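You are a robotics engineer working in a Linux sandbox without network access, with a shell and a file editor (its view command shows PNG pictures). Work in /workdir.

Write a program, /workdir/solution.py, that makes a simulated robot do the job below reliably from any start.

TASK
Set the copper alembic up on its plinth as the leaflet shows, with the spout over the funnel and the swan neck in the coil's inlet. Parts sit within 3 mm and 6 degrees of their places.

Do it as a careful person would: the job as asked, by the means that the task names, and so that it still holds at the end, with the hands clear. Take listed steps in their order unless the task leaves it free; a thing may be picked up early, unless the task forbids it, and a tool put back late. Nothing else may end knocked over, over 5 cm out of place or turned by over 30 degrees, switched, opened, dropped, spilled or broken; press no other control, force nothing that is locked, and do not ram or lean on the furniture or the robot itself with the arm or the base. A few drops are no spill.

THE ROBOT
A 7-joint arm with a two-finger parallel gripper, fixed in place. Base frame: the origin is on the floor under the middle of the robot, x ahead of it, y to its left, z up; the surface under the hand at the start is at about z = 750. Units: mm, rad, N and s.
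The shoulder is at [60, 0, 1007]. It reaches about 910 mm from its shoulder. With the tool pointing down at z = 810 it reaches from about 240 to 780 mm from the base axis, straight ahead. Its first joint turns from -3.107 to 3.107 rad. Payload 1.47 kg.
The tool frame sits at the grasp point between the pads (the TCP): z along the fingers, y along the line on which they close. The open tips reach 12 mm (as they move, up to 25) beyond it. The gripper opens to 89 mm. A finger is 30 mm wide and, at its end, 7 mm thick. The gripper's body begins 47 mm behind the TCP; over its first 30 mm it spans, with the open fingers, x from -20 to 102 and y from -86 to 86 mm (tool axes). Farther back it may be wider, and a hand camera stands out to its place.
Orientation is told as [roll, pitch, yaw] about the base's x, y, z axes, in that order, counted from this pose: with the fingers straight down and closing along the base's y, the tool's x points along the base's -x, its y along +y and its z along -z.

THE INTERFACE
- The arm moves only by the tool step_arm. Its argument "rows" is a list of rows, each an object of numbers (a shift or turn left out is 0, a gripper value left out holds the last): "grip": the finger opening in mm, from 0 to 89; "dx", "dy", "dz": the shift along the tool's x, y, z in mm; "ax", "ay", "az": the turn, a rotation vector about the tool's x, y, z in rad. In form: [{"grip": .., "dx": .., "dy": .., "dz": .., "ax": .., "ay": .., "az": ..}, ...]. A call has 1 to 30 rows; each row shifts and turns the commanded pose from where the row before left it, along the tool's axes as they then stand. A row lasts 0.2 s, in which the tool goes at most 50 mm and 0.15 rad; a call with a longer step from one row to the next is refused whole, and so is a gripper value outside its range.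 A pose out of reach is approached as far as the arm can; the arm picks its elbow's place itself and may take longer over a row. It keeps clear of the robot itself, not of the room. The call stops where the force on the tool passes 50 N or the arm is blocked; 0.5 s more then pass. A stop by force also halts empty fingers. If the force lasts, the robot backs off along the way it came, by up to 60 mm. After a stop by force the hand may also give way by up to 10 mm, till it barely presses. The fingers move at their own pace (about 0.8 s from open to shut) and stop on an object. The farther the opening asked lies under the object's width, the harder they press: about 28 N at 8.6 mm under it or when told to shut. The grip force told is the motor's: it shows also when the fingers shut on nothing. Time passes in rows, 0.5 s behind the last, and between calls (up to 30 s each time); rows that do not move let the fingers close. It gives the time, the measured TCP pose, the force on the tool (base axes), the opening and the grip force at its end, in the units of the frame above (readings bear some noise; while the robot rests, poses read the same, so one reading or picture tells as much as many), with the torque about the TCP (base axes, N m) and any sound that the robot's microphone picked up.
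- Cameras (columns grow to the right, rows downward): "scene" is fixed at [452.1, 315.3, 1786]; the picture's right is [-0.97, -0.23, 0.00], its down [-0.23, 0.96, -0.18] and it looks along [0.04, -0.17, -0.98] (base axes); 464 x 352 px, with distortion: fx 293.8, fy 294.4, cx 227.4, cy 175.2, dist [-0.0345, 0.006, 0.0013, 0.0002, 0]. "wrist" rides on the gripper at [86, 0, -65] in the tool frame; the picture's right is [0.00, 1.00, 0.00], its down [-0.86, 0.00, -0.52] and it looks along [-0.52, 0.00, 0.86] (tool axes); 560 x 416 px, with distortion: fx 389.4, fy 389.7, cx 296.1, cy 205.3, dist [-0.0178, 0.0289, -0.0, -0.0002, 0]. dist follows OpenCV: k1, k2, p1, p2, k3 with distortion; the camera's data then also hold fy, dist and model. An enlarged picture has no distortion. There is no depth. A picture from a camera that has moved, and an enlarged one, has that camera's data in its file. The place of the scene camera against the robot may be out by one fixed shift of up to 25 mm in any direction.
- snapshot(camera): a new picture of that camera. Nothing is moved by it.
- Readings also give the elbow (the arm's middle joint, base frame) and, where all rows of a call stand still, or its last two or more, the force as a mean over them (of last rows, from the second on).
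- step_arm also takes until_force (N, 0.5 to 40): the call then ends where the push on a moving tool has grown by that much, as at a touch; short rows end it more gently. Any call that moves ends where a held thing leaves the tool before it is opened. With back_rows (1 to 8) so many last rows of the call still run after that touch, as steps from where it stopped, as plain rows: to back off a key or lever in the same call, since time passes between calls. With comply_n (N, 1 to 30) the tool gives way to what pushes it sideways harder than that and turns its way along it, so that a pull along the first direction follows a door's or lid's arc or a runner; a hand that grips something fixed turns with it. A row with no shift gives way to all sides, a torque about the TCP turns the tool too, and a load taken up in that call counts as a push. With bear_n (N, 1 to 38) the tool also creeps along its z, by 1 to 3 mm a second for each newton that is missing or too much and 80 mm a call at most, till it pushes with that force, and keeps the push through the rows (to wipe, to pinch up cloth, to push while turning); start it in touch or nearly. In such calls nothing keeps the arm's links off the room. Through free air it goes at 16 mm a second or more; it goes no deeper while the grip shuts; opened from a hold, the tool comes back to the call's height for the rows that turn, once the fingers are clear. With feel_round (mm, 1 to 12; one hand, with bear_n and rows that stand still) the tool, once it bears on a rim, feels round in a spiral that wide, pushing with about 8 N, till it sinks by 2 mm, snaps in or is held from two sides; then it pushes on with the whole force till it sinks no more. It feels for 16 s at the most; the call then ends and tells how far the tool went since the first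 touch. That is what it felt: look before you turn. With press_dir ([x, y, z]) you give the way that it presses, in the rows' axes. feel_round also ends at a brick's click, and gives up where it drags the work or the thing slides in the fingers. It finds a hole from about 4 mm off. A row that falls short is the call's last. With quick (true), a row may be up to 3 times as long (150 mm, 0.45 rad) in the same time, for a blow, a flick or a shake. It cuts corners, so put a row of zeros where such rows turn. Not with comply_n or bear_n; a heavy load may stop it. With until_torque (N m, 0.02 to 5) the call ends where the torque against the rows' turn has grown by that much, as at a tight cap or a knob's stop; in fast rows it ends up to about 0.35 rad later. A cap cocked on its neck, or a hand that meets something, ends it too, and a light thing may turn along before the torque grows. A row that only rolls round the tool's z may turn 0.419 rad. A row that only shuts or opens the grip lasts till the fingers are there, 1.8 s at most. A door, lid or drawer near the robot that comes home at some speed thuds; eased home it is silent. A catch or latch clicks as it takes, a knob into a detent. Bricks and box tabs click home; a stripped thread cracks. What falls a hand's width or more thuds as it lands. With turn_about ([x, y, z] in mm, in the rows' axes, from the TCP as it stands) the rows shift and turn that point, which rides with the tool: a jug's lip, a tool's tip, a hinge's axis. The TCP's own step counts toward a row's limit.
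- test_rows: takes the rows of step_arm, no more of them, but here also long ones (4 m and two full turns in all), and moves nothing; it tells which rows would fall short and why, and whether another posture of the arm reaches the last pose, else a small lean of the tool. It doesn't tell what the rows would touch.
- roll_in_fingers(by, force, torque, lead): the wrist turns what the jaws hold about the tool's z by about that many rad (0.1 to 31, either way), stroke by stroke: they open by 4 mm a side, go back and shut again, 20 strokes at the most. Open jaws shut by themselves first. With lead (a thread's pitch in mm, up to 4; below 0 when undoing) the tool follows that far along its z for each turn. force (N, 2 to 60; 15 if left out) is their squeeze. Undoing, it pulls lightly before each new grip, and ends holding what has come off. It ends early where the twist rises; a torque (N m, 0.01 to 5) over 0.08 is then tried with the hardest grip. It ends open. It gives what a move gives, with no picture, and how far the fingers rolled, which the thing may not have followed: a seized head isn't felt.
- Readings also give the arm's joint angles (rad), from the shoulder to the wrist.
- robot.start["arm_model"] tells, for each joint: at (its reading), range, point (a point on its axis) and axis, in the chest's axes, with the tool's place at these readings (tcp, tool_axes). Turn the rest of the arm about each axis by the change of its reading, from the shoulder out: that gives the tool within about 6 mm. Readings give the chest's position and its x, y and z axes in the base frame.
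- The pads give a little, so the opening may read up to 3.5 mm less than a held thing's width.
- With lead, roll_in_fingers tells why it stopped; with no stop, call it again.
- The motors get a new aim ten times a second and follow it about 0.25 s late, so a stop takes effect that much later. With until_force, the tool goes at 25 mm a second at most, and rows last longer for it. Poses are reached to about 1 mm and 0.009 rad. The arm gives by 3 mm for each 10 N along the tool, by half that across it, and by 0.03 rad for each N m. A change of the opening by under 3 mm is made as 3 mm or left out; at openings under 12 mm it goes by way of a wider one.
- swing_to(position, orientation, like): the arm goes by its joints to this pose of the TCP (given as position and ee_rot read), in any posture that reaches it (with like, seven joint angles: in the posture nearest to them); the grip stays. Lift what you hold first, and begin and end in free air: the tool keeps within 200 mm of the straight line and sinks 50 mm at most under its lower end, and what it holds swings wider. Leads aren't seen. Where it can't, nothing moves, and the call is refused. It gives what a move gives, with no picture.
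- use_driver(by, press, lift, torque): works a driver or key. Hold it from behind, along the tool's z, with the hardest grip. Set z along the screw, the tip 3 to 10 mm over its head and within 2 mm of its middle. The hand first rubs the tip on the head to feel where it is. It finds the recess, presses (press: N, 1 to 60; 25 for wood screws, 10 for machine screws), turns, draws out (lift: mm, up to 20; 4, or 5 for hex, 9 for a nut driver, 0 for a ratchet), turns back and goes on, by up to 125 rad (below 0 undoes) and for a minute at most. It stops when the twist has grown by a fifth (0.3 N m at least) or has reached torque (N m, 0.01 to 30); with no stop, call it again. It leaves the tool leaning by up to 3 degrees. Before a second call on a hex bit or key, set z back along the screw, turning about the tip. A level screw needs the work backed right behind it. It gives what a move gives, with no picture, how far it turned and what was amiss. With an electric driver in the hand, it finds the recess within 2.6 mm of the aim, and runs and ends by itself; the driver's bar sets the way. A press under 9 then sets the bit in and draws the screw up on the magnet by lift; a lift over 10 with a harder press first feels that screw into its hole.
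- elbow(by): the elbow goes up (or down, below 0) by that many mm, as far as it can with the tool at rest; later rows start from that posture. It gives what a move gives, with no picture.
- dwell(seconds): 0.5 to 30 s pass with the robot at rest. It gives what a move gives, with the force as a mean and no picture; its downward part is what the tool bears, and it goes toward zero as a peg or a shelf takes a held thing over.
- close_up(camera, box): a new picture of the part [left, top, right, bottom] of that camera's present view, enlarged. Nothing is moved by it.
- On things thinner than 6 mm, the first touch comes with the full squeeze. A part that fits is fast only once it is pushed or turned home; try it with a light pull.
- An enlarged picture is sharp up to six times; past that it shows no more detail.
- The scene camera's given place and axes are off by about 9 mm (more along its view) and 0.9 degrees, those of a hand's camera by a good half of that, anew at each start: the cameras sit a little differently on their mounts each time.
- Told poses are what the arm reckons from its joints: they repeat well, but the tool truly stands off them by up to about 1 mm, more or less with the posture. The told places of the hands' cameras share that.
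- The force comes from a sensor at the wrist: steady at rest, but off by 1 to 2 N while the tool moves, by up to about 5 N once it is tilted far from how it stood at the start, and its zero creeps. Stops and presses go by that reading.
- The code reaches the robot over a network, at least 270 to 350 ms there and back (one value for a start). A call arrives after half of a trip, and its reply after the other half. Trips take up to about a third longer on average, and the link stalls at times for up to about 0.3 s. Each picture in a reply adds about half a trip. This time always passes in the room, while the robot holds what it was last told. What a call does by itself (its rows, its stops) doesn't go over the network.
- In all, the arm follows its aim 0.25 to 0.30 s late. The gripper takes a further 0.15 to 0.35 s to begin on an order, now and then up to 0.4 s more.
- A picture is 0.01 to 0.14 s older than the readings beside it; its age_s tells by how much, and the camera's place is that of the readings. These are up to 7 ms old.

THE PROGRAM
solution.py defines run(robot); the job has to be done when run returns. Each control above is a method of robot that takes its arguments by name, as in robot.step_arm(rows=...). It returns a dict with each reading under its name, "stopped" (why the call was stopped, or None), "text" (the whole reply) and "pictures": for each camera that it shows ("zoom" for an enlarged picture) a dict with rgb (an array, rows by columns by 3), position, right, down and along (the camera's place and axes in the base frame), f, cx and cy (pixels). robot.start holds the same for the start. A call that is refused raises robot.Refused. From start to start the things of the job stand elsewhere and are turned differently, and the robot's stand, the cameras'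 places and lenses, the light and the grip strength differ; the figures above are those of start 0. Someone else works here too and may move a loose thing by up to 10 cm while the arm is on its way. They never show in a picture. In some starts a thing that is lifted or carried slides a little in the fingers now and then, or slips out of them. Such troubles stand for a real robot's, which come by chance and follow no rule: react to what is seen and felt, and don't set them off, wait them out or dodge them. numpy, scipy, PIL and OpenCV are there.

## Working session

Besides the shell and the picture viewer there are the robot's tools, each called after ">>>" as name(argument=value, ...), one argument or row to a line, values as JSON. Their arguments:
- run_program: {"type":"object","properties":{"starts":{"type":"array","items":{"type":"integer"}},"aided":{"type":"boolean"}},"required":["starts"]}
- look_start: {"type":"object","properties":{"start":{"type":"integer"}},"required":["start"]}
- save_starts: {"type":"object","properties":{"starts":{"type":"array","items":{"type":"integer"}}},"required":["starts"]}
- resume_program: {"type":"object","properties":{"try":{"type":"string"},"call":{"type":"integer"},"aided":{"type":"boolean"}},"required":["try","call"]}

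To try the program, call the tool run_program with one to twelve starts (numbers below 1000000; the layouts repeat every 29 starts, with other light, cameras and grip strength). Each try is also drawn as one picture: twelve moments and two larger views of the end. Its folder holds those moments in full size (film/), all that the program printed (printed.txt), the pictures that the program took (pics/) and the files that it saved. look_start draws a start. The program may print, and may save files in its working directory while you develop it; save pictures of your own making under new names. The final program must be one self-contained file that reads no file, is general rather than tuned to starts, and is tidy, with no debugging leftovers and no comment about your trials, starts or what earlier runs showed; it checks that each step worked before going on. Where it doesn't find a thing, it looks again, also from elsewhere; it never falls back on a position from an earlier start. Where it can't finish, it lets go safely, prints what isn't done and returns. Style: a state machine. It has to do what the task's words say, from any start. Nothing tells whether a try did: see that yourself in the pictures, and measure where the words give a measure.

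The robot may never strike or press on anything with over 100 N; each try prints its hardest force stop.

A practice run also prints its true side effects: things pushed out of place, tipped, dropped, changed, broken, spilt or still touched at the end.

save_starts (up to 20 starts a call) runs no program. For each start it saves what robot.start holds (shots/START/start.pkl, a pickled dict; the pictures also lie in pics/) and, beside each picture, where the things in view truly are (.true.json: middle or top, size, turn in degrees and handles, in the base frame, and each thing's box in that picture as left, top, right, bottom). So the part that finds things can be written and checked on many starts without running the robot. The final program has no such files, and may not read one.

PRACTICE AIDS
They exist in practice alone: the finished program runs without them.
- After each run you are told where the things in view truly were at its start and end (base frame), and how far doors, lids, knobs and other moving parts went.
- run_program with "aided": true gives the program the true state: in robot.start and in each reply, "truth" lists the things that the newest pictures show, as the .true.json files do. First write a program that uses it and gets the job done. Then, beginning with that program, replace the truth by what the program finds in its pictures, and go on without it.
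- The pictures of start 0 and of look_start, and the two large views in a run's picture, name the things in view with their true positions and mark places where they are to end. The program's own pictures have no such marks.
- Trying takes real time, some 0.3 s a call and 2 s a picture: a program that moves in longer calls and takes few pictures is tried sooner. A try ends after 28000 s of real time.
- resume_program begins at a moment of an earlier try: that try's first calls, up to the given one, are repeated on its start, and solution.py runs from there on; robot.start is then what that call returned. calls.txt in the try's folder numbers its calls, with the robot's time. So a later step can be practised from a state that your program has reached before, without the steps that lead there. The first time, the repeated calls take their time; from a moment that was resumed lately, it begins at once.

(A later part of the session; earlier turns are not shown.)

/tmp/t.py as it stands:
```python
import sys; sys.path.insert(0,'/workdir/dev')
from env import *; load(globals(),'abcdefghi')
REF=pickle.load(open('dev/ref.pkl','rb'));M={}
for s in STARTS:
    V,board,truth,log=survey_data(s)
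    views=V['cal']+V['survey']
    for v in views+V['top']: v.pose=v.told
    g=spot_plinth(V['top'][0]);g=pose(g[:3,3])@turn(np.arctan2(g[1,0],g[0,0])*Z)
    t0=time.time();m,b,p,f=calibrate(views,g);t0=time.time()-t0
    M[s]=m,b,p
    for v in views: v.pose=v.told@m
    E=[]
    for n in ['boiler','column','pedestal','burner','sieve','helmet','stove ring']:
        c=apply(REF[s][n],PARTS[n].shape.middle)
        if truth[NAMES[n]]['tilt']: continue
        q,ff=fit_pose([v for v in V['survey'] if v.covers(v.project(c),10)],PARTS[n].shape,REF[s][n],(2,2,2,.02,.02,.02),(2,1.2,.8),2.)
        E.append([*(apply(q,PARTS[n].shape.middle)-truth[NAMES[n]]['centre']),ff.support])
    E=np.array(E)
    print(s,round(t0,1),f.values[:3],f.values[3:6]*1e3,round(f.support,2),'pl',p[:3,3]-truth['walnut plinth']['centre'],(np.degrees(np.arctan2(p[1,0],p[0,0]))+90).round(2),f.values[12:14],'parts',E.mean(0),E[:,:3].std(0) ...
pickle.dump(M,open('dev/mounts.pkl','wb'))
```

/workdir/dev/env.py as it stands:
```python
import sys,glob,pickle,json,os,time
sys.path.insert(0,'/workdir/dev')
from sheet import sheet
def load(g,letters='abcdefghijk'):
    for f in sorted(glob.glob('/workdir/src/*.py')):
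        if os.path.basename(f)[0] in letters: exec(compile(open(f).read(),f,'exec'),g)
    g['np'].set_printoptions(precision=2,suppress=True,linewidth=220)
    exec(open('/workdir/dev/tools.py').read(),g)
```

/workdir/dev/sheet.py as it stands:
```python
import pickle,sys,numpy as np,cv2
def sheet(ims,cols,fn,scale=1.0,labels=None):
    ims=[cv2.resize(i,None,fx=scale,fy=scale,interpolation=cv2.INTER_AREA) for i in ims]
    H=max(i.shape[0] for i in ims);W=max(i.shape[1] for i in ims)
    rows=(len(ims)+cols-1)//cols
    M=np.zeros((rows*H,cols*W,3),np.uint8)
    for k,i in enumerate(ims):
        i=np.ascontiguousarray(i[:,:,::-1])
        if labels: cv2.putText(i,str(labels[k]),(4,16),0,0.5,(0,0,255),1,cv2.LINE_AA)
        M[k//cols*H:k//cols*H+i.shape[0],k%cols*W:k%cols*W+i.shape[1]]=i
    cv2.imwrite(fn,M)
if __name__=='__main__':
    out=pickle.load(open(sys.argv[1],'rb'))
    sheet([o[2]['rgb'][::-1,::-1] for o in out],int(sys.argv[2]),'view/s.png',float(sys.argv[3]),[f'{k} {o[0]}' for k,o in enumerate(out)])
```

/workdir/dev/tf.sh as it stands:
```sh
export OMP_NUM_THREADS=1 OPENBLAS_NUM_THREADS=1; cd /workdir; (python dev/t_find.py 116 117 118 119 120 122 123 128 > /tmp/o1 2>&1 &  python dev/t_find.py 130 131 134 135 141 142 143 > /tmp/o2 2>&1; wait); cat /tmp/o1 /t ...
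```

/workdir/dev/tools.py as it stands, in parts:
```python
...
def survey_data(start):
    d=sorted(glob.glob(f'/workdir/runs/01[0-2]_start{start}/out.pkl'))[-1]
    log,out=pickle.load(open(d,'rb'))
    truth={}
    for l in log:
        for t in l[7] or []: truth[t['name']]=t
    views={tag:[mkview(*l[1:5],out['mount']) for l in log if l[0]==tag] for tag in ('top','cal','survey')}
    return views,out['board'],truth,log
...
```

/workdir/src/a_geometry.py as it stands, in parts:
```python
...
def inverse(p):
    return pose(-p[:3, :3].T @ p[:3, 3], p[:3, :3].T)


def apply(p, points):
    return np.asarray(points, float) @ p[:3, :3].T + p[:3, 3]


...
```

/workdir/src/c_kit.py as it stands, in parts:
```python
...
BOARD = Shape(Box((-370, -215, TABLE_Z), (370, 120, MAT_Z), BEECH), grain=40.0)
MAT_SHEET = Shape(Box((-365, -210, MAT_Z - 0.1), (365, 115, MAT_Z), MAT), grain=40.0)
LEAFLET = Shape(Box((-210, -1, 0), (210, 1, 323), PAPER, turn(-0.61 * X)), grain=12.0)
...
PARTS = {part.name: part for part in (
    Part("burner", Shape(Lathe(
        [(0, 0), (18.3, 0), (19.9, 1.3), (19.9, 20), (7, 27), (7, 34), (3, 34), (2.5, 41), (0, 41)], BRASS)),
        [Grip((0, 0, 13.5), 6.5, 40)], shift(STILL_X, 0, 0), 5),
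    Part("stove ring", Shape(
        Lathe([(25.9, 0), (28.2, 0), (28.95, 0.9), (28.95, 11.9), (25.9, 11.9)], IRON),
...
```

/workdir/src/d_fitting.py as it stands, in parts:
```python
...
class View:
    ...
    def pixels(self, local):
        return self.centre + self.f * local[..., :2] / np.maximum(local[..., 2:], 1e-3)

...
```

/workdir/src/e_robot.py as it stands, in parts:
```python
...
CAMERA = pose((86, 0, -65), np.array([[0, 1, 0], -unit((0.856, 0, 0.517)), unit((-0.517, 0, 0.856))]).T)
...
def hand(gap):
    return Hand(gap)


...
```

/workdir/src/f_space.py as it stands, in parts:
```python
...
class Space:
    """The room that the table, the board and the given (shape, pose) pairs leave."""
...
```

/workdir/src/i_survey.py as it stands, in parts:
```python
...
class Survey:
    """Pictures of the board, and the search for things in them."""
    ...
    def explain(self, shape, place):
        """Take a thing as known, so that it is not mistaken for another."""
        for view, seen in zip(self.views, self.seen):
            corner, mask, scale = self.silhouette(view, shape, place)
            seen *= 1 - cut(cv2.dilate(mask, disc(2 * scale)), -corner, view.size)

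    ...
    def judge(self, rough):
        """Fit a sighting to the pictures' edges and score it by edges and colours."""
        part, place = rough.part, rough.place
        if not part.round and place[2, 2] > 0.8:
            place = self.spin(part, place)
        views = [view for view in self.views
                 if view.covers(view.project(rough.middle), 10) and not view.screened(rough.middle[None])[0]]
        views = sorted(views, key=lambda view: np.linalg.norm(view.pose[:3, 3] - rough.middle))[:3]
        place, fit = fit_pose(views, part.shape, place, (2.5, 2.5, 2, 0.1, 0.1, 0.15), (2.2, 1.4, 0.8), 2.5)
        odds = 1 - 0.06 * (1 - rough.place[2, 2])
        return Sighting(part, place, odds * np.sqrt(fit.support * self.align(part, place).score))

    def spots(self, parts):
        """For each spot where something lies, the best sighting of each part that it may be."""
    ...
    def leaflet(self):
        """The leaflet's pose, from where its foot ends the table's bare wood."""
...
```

```bash
cd /workdir && sed -i 's/Box((-365, -210, MAT_Z - 0.1), (365, 115, MAT_Z), MAT)/Box((-361.5, -206.5, MAT_Z - 0.1), (361.5, 111.5, MAT_Z), MAT)/' src/c_kit.py && python /tmp/t.py | cut -c1-170 && python - <<'E'
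s=open('/workdir/dev/tools.py').read()
s=s.replace("    truth={}\n","    if start in (M:=pickle.load(open('/workdir/dev/mounts.pkl','rb'))): out['mount'],out['board'],_=M[start]\n    truth={}\n")
open('/workdir/dev/tools.py','w').write(s)
E
python dev/ref.py | grep -v leaf | cut -c1-250 | head -4
```

```text
116 2.6 [-3.78 -3.29  0.48] [ 2.56  0.   -0.59] 0.69 pl [-0.05  0.2   3.96] -0.01 [0.12 0.19] parts [-0.59  0.35 -0.22  0.67] [0.23 0.27 1.23]
117 2.6 [1.28 4.08 3.92] [-4.37  3.54 -9.32] 0.65 pl [-0.53  0.07  3.5 ] -0.0 [0.25 0.27] parts [-0.03  0.12 -0.45  0.64] [0.25 0.19 1.02]
118 2.5 [ 1.16 -2.6  -0.29] [ 5.7   4.1  -1.71] 0.66 pl [-1.79 -1.49  4.01] -0.11 [0.12 0.13] parts [-1.31 -1.29 -0.68  0.62] [0.39 0.39 0.99]
119 2.5 [1.82 4.34 0.94] [ 3.99 -3.66 -2.99] 0.66 pl [ 0.39 -0.15  4.6 ] -0.01 [-0.01  0.16] parts [-0.15 -0.24  0.59  0.68] [0.22 0.36 0.71]
120 2.6 [-3.73 -0.1  -2.05] [ 2.77  3.29 -3.96] 0.64 pl [0.06 0.3  4.03] -0.02 [0.25 0.14] parts [-0.29  0.16  0.02  0.65] [0.18 0.12 0.44]
122 2.5 [-0.1  -0.85 -9.09] [-9.62  5.72 -1.35] 0.64 pl [0.33 0.67 2.6 ] 0.03 [0.11 0.18] parts [ 0.78  0.64 -1.51  0.66] [0.24 0.25 0.84]
123 2.4 [-0.   -2.05  7.55] [-2.66 -6.76 -3.04] 0.67 pl [ 0.   -0.41  4.17] -0.07 [0.06 0.2 ] parts [-0.53 -0.29 -0.47  0.67] [0.08 0.2  0.51]
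128 2.4 [ 1.94  1.69 -5.48] [ 6.9  -0.14  0.4 ] 0.66 pl [-1.41  0.02  4.32] -0.01 [0.3  0.02] parts [-1.21  0.07  0.16  0.68] [0.25 0.41 0.97]
130 2.4 [-4.29 -0.67  7.32] [-12.19  -0.3    4.84] 0.69 pl [0.68 0.47 3.87] 0.03 [0.21 0.21] parts [0.12 0.32 0.13 0.68] [0.16 0.11 0.91]
131 2.6 [ 3.92 -2.44 -4.45] [-1.71 -0.86 -5.3 ] 0.65 pl [0.62 0.31 3.54] -0.01 [0.35 0.08] parts [ 0.13  0.25 -0.77  0.61] [0.24 0.23 0.61]
134 2.6 [-3.46 -5.39 -0.35] [-5.11  5.67 -3.96] 0.64 pl [0.55 1.08 3.38] 0.02 [0.19 0.1 ] parts [-0.24  1.29 -0.56  0.59] [0.21 0.23 0.54]
135 2.6 [ 1.15  3.48 -1.9 ] [2.99 8.28 3.2 ] 0.68 pl [0.34 0.15 3.84] -0.04 [0.13 0.15] parts [-0.02  0.24 -0.71  0.65] [0.12 0.14 1.03]
141 2.5 [ 0.81 -0.18  1.83] [-1.52 -0.36  9.53] 0.65 pl [-0.63 -0.49  3.87] 0.01 [0.14 0.12] parts [-0.01 -0.58 -0.41  0.61] [0.14 0.3  0.85]
142 2.7 [-1.24  4.11 -0.69] [-8.33 -6.76 -2.25] 0.66 pl [0.06 0.36 4.09] 0.04 [0.32 0.29] parts [-0.51  0.18 -0.51  0.65] [0.24 0.28 0.31]
143 2.6 [ 0.04 -3.11 -0.04] [-1.47 -4.81  1.3 ] 0.64 pl [-0.32  0.7   3.52] 45.06 [0.25 0.08] parts [-0.73  0.38 -0.57  0.64] [0.22 0.18 0.68]
116 burn 0.68/1 stov 0.55/3 boil 0.68/1 colu 0.57/1/t18:18 siev 0.72/1 helm 0.59/0 pede 0.76/1 phia 0.62/0 funn 0.68/2 buck 0.65/1 coil 0.43/0/t13:13 swan 0.69/1 ther 0.53/1/t90:89
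117 burn 0.65/1 stov 0.51/2 boil 0.66/1 colu 0.68/0 siev 0.64/1 helm 0.61/1 pede 0.71/1 phia 0.62/0 funn 0.69/0 buck 0.55/1/t19:18 coil 0.44/0/t19:19 swan 0.66/1 ther 0.37/0
118 burn 0.71/2/t21:21 stov 0.49/2 boil 0.59/2/t12:12 colu 0.66/2 siev 0.69/2/t17:17 helm 0.58/2 pede 0.75/2 phia 0.60/2 funn 0.60/2 buck 0.69/2 coil 0.50/2 swan 0.68/2 ther 0.51/2/t90:91
119 burn 0.75/1 stov 0.57/0/t18:18 boil 0.61/1 colu 0.61/1/t17:17 siev 0.72/1 helm 0.58/1 pede 0.72/0 phia 0.62/1 funn 0.67/2 buck 0.66/1 coil 0.47/1 swan 0.65/1 ther 0.58/1/t90:92
```

```bash
cd /workdir
sed -i 's/- rough.middle))\[:3\]/- rough.middle))[:4]/' src/i_survey.py; sh dev/tf.sh
```

```text
116 77 35 coil 0.59 vs 0.57colu [0 0 0]
117 70 31 coil 0.62 vs 0.60colu [0 0 0]
118 74 32 ther 0.58 vs 0.57ther* [0 0 0]
119 80 30 
120 76 30 helm 0.64 vs 0.67helm* [0 0 0]
122 76 31 helm 0.00 vs 0.54helm* [ 13 112   0] | coil 0.55 vs 0.60colu [1 0 0]
123 72 31 coil 0.65 vs 0.62colu [0 0 0]
128 76 31 
130 72 29 
131 75 29 
134 75 33 phia 0.44 vs 0.20phia* [0 0 0]
135 73 29 
141 78 29 coil 0.57 vs 0.54colu [0 0 0]
142 73 28 colu 0.00 vs 0.52colu* [  3 169   0]
143 78 29 ther 0.59 vs 0.61ther* [473  89  82]
```

```bash
cd /workdir && cat > /tmp/t.py <<'E'
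import sys; sys.path.insert(0,'/workdir/dev')
from env import *; load(globals(),'abcdefghi')
V,board,truth,log=survey_data(143);S=Survey(V['survey'],board);S.explain(LEAFLET,S.leaflet())
import cProfile,pstats
pr=cProfile.Profile();pr.enable()
SP=list(S.spots(list(PARTS.values())));pr.disable()
for sp in SP: print(apply(inverse(board),next(iter(sp.values())).middle).round() if sp else '',{k[:4]:(round(float(v.score),2),int(np.degrees(np.arccos(v.place[2,2])))) for k,v in sp.items()})
pstats.Stats(pr).sort_stats('cumtime').print_stats(22)
E
OMP_NUM_THREADS=1 python /tmp/t.py | cut -c1-150 | grep -v '^$'; python dev/t_dbg.py 122:helmet 142:column 143:thermometer 134:phial
```

```text
[-231.  -51.   18.] {'boil': (0.75, 0), 'colu': (0.36, 8), 'helm': (0.39, 6), 'buck': (0.45, 10), 'coil': (0.3, 2)}
[ 153. -119.   32.] {'pede': (0.81, 0)}
[-291.  106.    2.] {'siev': (0.74, 0), 'funn': (0.39, 56), 'ther': (0.37, 85)}
[-244. -155.    3.] {'colu': (0.39, 4), 'helm': (0.66, 0), 'buck': (0.33, 7), 'coil': (0.34, 1)}
[ 388. -129.   17.] {'boil': (0.47, 7), 'colu': (0.47, 23), 'helm': (0.49, 6), 'buck': (0.65, 13), 'coil': (0.37, 165)}
[-122.  138.    6.] {'colu': (0.68, 17), 'helm': (0.5, 165), 'buck': (0.32, 174), 'coil': (0.44, 15)}
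[ 190. -196.    3.] {'colu': (0.52, 1), 'helm': (0.42, 0), 'coil': (0.62, 0)}
[  25. -155.   -2.] {'funn': (0.38, 66), 'ther': (0.59, 90)}
[230.  75.  47.] {'swan': (0.7, 1)}
[-115. -107.    0.] {'burn': (0.67, 0)}
[-57. 311.  -8.] {'siev': (0.21, 5), 'funn': (0.0, 179), 'ther': (0.61, 9)}
[ -21. -199.    9.] {'funn': (0.65, 0), 'ther': (0.36, 9)}
[ 395. -158.   -4.] {'swan': (0.17, 88)}
[ 408. -128.   -7.] {'swan': (0.19, 91)}
[232.   5.   9.] {'phia': (0.57, 0)}
[-452. -167.    5.] {'stov': (0.27, 86), 'pede': (0.29, 7)}
[-387. -118.    7.] {'stov': (0.58, 13), 'pede': (0.3, 173)}
[-228. -158.   34.] {'coil': (0.26, 176)}
[269.  75.  44.] {'swan': (0.49, 3)}
[-19. 283.  17.] {'siev': (0.18, 175), 'ther': (0.34, 6)}
[304.  76.  44.] {'swan': (0.44, 1)}
[ -9. 287.  -7.] {'siev': (0.19, 7), 'phia': (0.2, 173), 'funn': (0.31, 63)}
[-467. -181.    0.] {'pede': (0.32, 89)}
[ 172. -132.    9.] {'pede': (0.18, 83)}
[-89.   3.   7.] {'buck': (0.27, 88)}
[-242.  -79.    8.] {'swan': (0.16, 163)}
[-247. -121.   -2.] {'swan': (0.18, 82)}
[-214.  -88.   -0.] {'swan': (0.18, 85)}
[-372. -127.   31.] {'pede': (0.37, 5)}
[-227. -120.   43.] {'swan': (0.23, 2)}
[-474. -142.   -0.] {'pede': (0.15, 87), 'phia': (0.2, 0)}
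[-112. -279.   21.] {'pede': (0.24, 8)}
[ 213. -241.   42.] {'swan': (0.26, 17)}
[-96. -71.   3.] {'swan': (0.23, 83)}
[268.  77.   5.] {'swan': (0.29, 165)}
[-152. -121.    3.] {'swan': (0.15, 161)}
[176.  73.  43.] {'swan': (0.34, 8)}
[-148.  -81.   -4.] {'swan': (0.14, 90)}
[-239. -186.   -2.] {'swan': (0.14, 90)}
[-300. -281.   -6.] {'phia': (0.23, 98)}
[-204. -149.   -6.] {'swan': (0.14, 94)}
[-81. -35.   5.] {'swan': (0.14, 160)}
[228.  71.   6.] {'swan': (0.27, 168)}
[-275. -152.   -1.] {'swan': (0.16, 91)}
[-110. -108.   30.] {'coil': (0.13, 175)}
[  32. -156.   25.] {'siev': (0.14, 178)}
[ -76. -105.   -4.] {'swan': (0.13, 92)}
[108.  -0.   3.] {'burn': (0.3, 10)}
[231.  74.  46.] {'swan': (0.69, 1)}
[177.  79.  13.] {'burn': (0.11, 174)}
         12372121 function calls (12097945 primitive calls) in 32.876 seconds
   Ordered by: cumulative time
   List reduced from 276 to 22 due to restriction <22>
   ncalls  tottime  percall  cumtime  percall filename:lineno(function)
       51    0.018    0.000   32.876    0.645 /workdir/src/i_survey.py:192(spots)
274732/1265    0.043    0.000   21.047    0.017 {built-in method builtins.max}
      235    0.006    0.000   21.046    0.090 /workdir/src/i_survey.py:180(judge)
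      235    0.003    0.000   14.476    0.062 /workdir/src/d_fitting.py:152(fit_pose)
      235    0.182    0.001   14.467    0.062 /workdir/src/d_fitting.py:113(fit_edges)
     1680    0.028    0.000   11.345    0.007 /workdir/src/d_fitting.py:55(visible_edges)
     4033    1.083    0.000    9.432    0.002 /workdir/src/b_solids.py:185(hides)
    28152    0.097    0.000    8.965    0.000 /workdir/src/b_solids.py:182(distance)
     1030    0.127    0.000    8.250    0.008 /workdir/src/i_survey.py:149(align)
     2353    0.027    0.000    6.787    0.003 /workdir/src/d_fitting.py:40(screened)
    13180    0.014    0.000    6.248    0.000 /workdir/src/i_survey.py:161(<genexpr>)
     9885    6.162    0.001    6.162    0.001 {matchTemplate}
   100745    2.682    0.000    6.060    0.000 /workdir/src/b_solids.py:137(distance)
     1680    0.049    0.000    5.325    0.003 /workdir/src/b_solids.py:202(edges)
      840    0.026    0.000    4.973    0.006 /workdir/src/i_survey.py:127(guesses)
       48    0.032    0.001    4.145    0.086 /workdir/src/i_survey.py:169(spin)
   214966    3.181    0.000    3.218    0.000 /workdir/src/a_geometry.py:44(apply)
      666    2.772    0.004    2.772    0.004 {filter2D}
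     5056    0.268    0.000    2.652    0.001 /workdir/src/b_solids.py:49(skin)
    83703    0.582    0.000    2.326    0.000 /workdir/src/b_solids.py:54(circle)
   210697    2.210    0.000    2.210    0.000 {method 'reduce' of 'numpy.ufunc' objects}
       45    0.065    0.001    1.824    0.041 /workdir/src/i_survey.py:111(chart)
122:helmet ref like 0.84 judge 0.64 [(np.float64(0.8), 106, 9), (np.float64(0.8), 16, 0), (np.float64(0.77), 45, 9), (np.float64(0.77), 87, 12), (np.float64(0.76), 98, 11)]
142:column ref like 0.81 judge 0.66 [(np.float64(0.79), 173, 1), (np.float64(0.69), 98, 1), (np.float64(0.69), 81, 1), (np.float64(0.61), 89, 1), (np.float64(0.6), 90, 0)]
143:thermometer ref like 0.77 judge 0.58 [(np.float64(0.75), 3, 1), (np.float64(0.74), 3, 1), (np.float64(0.66), 176, 16), (np.float64(0.65), 89, 19), (np.float64(0.65), 176, 16)]
134:phial ref like 0.36 judge 0.44 [(np.float64(0.37), 15, 4), (np.float64(0.36), 0, 3), (np.float64(0.36), 74, 3), (np.float64(0.36), 89, 5), (np.float64(0.36), 105, 8)]
```

View /workdir/view/a.png

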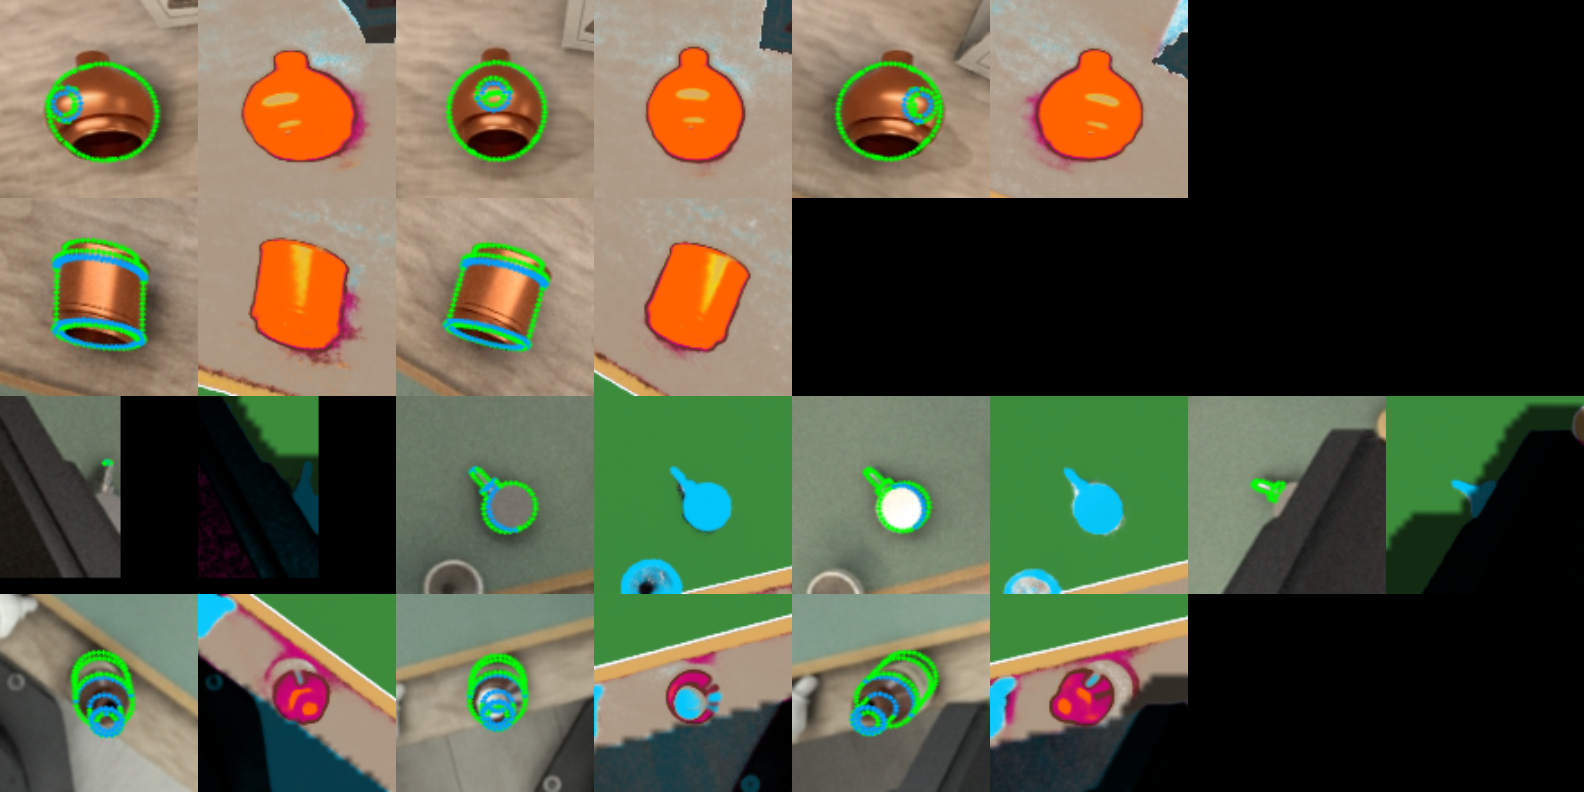

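```bash
cd /workdir && cat > /tmp/t.py <<'E'
import sys; sys.path.insert(0,'/workdir/dev')
from env import *; load(globals(),'abcdefghi')
T,L=pickle.load(open('runs/008_start12/out.pkl','rb'))
M=pickle.load(open('dev/mounts.pkl','rb'))
ims=[]
V,board,truth,log=survey_data(119);v=V['survey'][7]
def wire(v,gap,mount):
    im=np.ascontiguousarray(np.clip((v.rgb/255.)**.55*255,0,255).astype(np.uint8));im=cv2.resize(im,None,fx=2,fy=2,interpolation=cv2.INTER_CUBIC)
    H=hand(gap)
    for b,col in zip(H.blocks[:4],[(255,0,0),(0,255,0),(0,0,255),(255,255,0)]):
        for sd in (-1,1):
            C=np.array(list(itertools.product(*b.T)))*(1,sd,1)
            U=v.pixels(apply(inverse(CAMERA@mount),C))*2+.5
            for i,j in itertools.combinations(range(8),2):
                if bin(i^j).count('1')==1: cv2.line(im,tuple(U[i].astype(int).tolist()),tuple(U[j].astype(int).tolist()),col,1,cv2.LINE_AA)
    return im[440:]
ims.append(wire(v,89,M[119][0]))
B=pickle.load(open('dev/B1.pkl','rb'));print(type(B),len(B),[type(b) for b in B] if not isinstance(B,dict) else list(B)[:8])
print([(l[0],l[1],list(l[2].keys())) for l in L[:1]]); print(open('runs/008_start12/calls.txt').read()[:900])
sheet(ims,1,'view/a.png')
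E
python /tmp/t.py | cut -c1-300
```

```text
<class 'tuple'> 6 [<class 'dict'>, <class 'dict'>, <class 'dict'>, <class 'dict'>, <class 'dict'>, <class 'dict'>]
[('fingers', 89, ['position', 'right', 'down', 'along', 'f', 'cx', 'cy', 'fy', 'dist', 'model', 'age_s', 'rgb', 'tool'])]
1 1.0 s step_arm
2 4.5 s swing_to
3 5.6 s step_arm
4 6.9 s dwell
5 7.3 s snapshot
6 8.5 s step_arm
7 10.8 s dwell
8 11.2 s snapshot
9 12.9 s step_arm
10 15.3 s dwell
11 15.6 s snapshot
12 17.4 s step_arm
13 19.7 s dwell
14 20.0 s snapshot
15 21.8 s step_arm
16 24.1 s dwell
17 24.4 s snapshot
18 26.6 s step_arm
19 28.9 s dwell
20 29.2 s snapshot
21 33.4 s swing_to
22 35.1 s step_arm
23 36.4 s dwell
24 36.7 s snapshot
25 37.2 s close_up
26 37.7 s close_up
27 40.3 s step_arm
28 42.5 s swing_to
29 45.0 s step_arm
30 46.3 s dwell
31 46.6 s snapshot
32 47.1 s close_up
33 47.6 s close_up
34 49.4 s step_arm
35 53.8 s swing_to
36 55.5 s step_arm
37 56.9 s dwell
38 57.2 s snapshot
39 57.6 s close_up
40 58.2 s close_up
41 60.0 s step_arm
42 63.6 s swing_to
43 65.4 s step_arm
44 66.7 s dwell
45 67.0 s snapshot
46 67.5 s close_up
47 68.0 s close_up
48 69.8 s step_arm
49 72.8 s swing_to
50 74.6 s step
```

View /workdir/view/a.png

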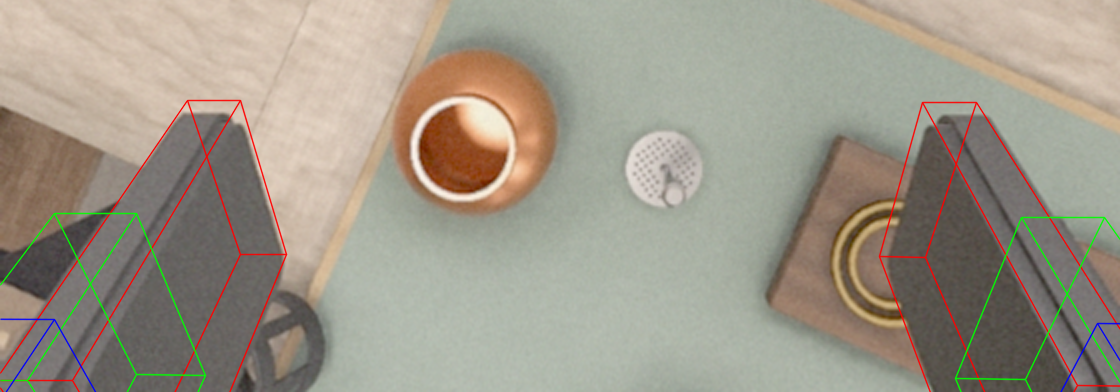

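```bash
cd /workdir && ls -la . src dev && wc -l src/*.py
```

```text
.:
total 84
drwxr-xr-x  9 agent agent  4096 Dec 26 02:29 .
drwxr-xr-x 22 root  root   4096 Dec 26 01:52 ..
drwxr-xr-x  2 agent agent  4096 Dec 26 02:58 dev
drwxr-xr-x  2 agent agent  4096 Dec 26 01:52 pics
drwxr-xr-x 26 agent agent  4096 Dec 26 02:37 runs
drwxr-xr-x 42 agent agent  4096 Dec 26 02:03 shots
-rw-r--r--  1 agent agent 44518 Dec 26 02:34 solution.py
drwxr-xr-x  2 agent agent  4096 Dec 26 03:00 src
drwxr-xr-x  3 agent agent  4096 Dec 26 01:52 start0
drwxr-xr-x  2 agent agent  4096 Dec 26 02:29 view

dev:
total 2160
drwxr-xr-x 2 agent agent    4096 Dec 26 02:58 .
drwxr-xr-x 9 agent agent    4096 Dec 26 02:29 ..
-rw-r--r-- 1 agent agent   38483 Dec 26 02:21 B0.pkl
-rw-r--r-- 1 agent agent   40280 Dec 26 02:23 B1.pkl
-rw-r--r-- 1 agent agent    6693 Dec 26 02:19 S0.pkl
-rw-r--r-- 1 agent agent    7468 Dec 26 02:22 ba.py
-rw-r--r-- 1 agent agent    2120 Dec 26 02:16 ba0.py
-rw-r--r-- 1 agent agent     250 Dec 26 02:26 build.py
-rw-r--r-- 1 agent agent 1972863 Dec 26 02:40 colours.pkl
-rw-r--r-- 1 agent agent     388 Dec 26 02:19 env.py
-rw-r--r-- 1 agent agent    4222 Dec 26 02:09 lib0.py
-rw-r--r-- 1 agent agent    2344 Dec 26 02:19 models0.py
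-rw-r--r-- 1 agent agent    2995 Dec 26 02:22 models1.py
-rw-r--r-- 1 agent agent     638 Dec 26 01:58 mont.py
-rw-r--r-- 1 agent agent    7382 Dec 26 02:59 mounts.pkl
-rw-r--r-- 1 agent agent    1801 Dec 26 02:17 rect.py
-rw-r--r-- 1 agent agent   31903 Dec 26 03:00 ref.pkl
-rw-r--r-- 1 agent agent    1299 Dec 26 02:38 ref.py
-rw-r--r-- 1 agent agent     776 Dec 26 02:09 sheet.py
-rw-r--r-- 1 agent agent     534 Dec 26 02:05 stitch.py
-rw-r--r-- 1 agent agent     483 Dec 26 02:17 t1.py
-rw-r--r-- 1 agent agent    1296 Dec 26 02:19 t2.py
-rw-r--r-- 1 agent agent    2209 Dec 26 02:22 t3.py
-rw-r--r-- 1 agent agent    2622 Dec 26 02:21 t4.py
-rw-r--r-- 1 agent agent    1414 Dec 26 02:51 t_dbg.py
-rw-r--r-- 1 agent agent    1582 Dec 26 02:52 t_find.py
-rw-r--r-- 1 agent agent     226 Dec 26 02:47 tf.sh
-rw-r--r-- 1 agent agent    1539 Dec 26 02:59 tools.py
-rw-r--r-- 1 agent agent    2189 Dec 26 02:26 x1.py
-rw-r--r-- 1 agent agent    1700 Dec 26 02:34 x2.py

src:
total 84
drwxr-xr-x 2 agent agent  4096 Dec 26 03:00 .
drwxr-xr-x 9 agent agent  4096 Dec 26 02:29 ..
-rw-r--r-- 1 agent agent  2216 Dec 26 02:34 a_geometry.py
-rw-r--r-- 1 agent agent  9703 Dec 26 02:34 b_solids.py
-rw-r--r-- 1 agent agent  6768 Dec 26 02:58 c_kit.py
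-rw-r--r-- 1 agent agent  7569 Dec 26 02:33 d_fitting.py
-rw-r--r-- 1 agent agent  4822 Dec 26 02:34 e_robot.py
-rw-r--r-- 1 agent agent  5033 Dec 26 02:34 f_space.py
-rw-r--r-- 1 agent agent  5002 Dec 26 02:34 g_arm.py
-rw-r--r-- 1 agent agent  2252 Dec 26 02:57 h_board.py
-rw-r--r-- 1 agent agent 13415 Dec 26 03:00 i_survey.py
   82 src/a_geometry.py
  206 src/b_solids.py
  127 src/c_kit.py
  161 src/d_fitting.py
  100 src/e_robot.py
  107 src/f_space.py
  107 src/g_arm.py
   48 src/h_board.py
  235 src/i_survey.py
 1173 total
```

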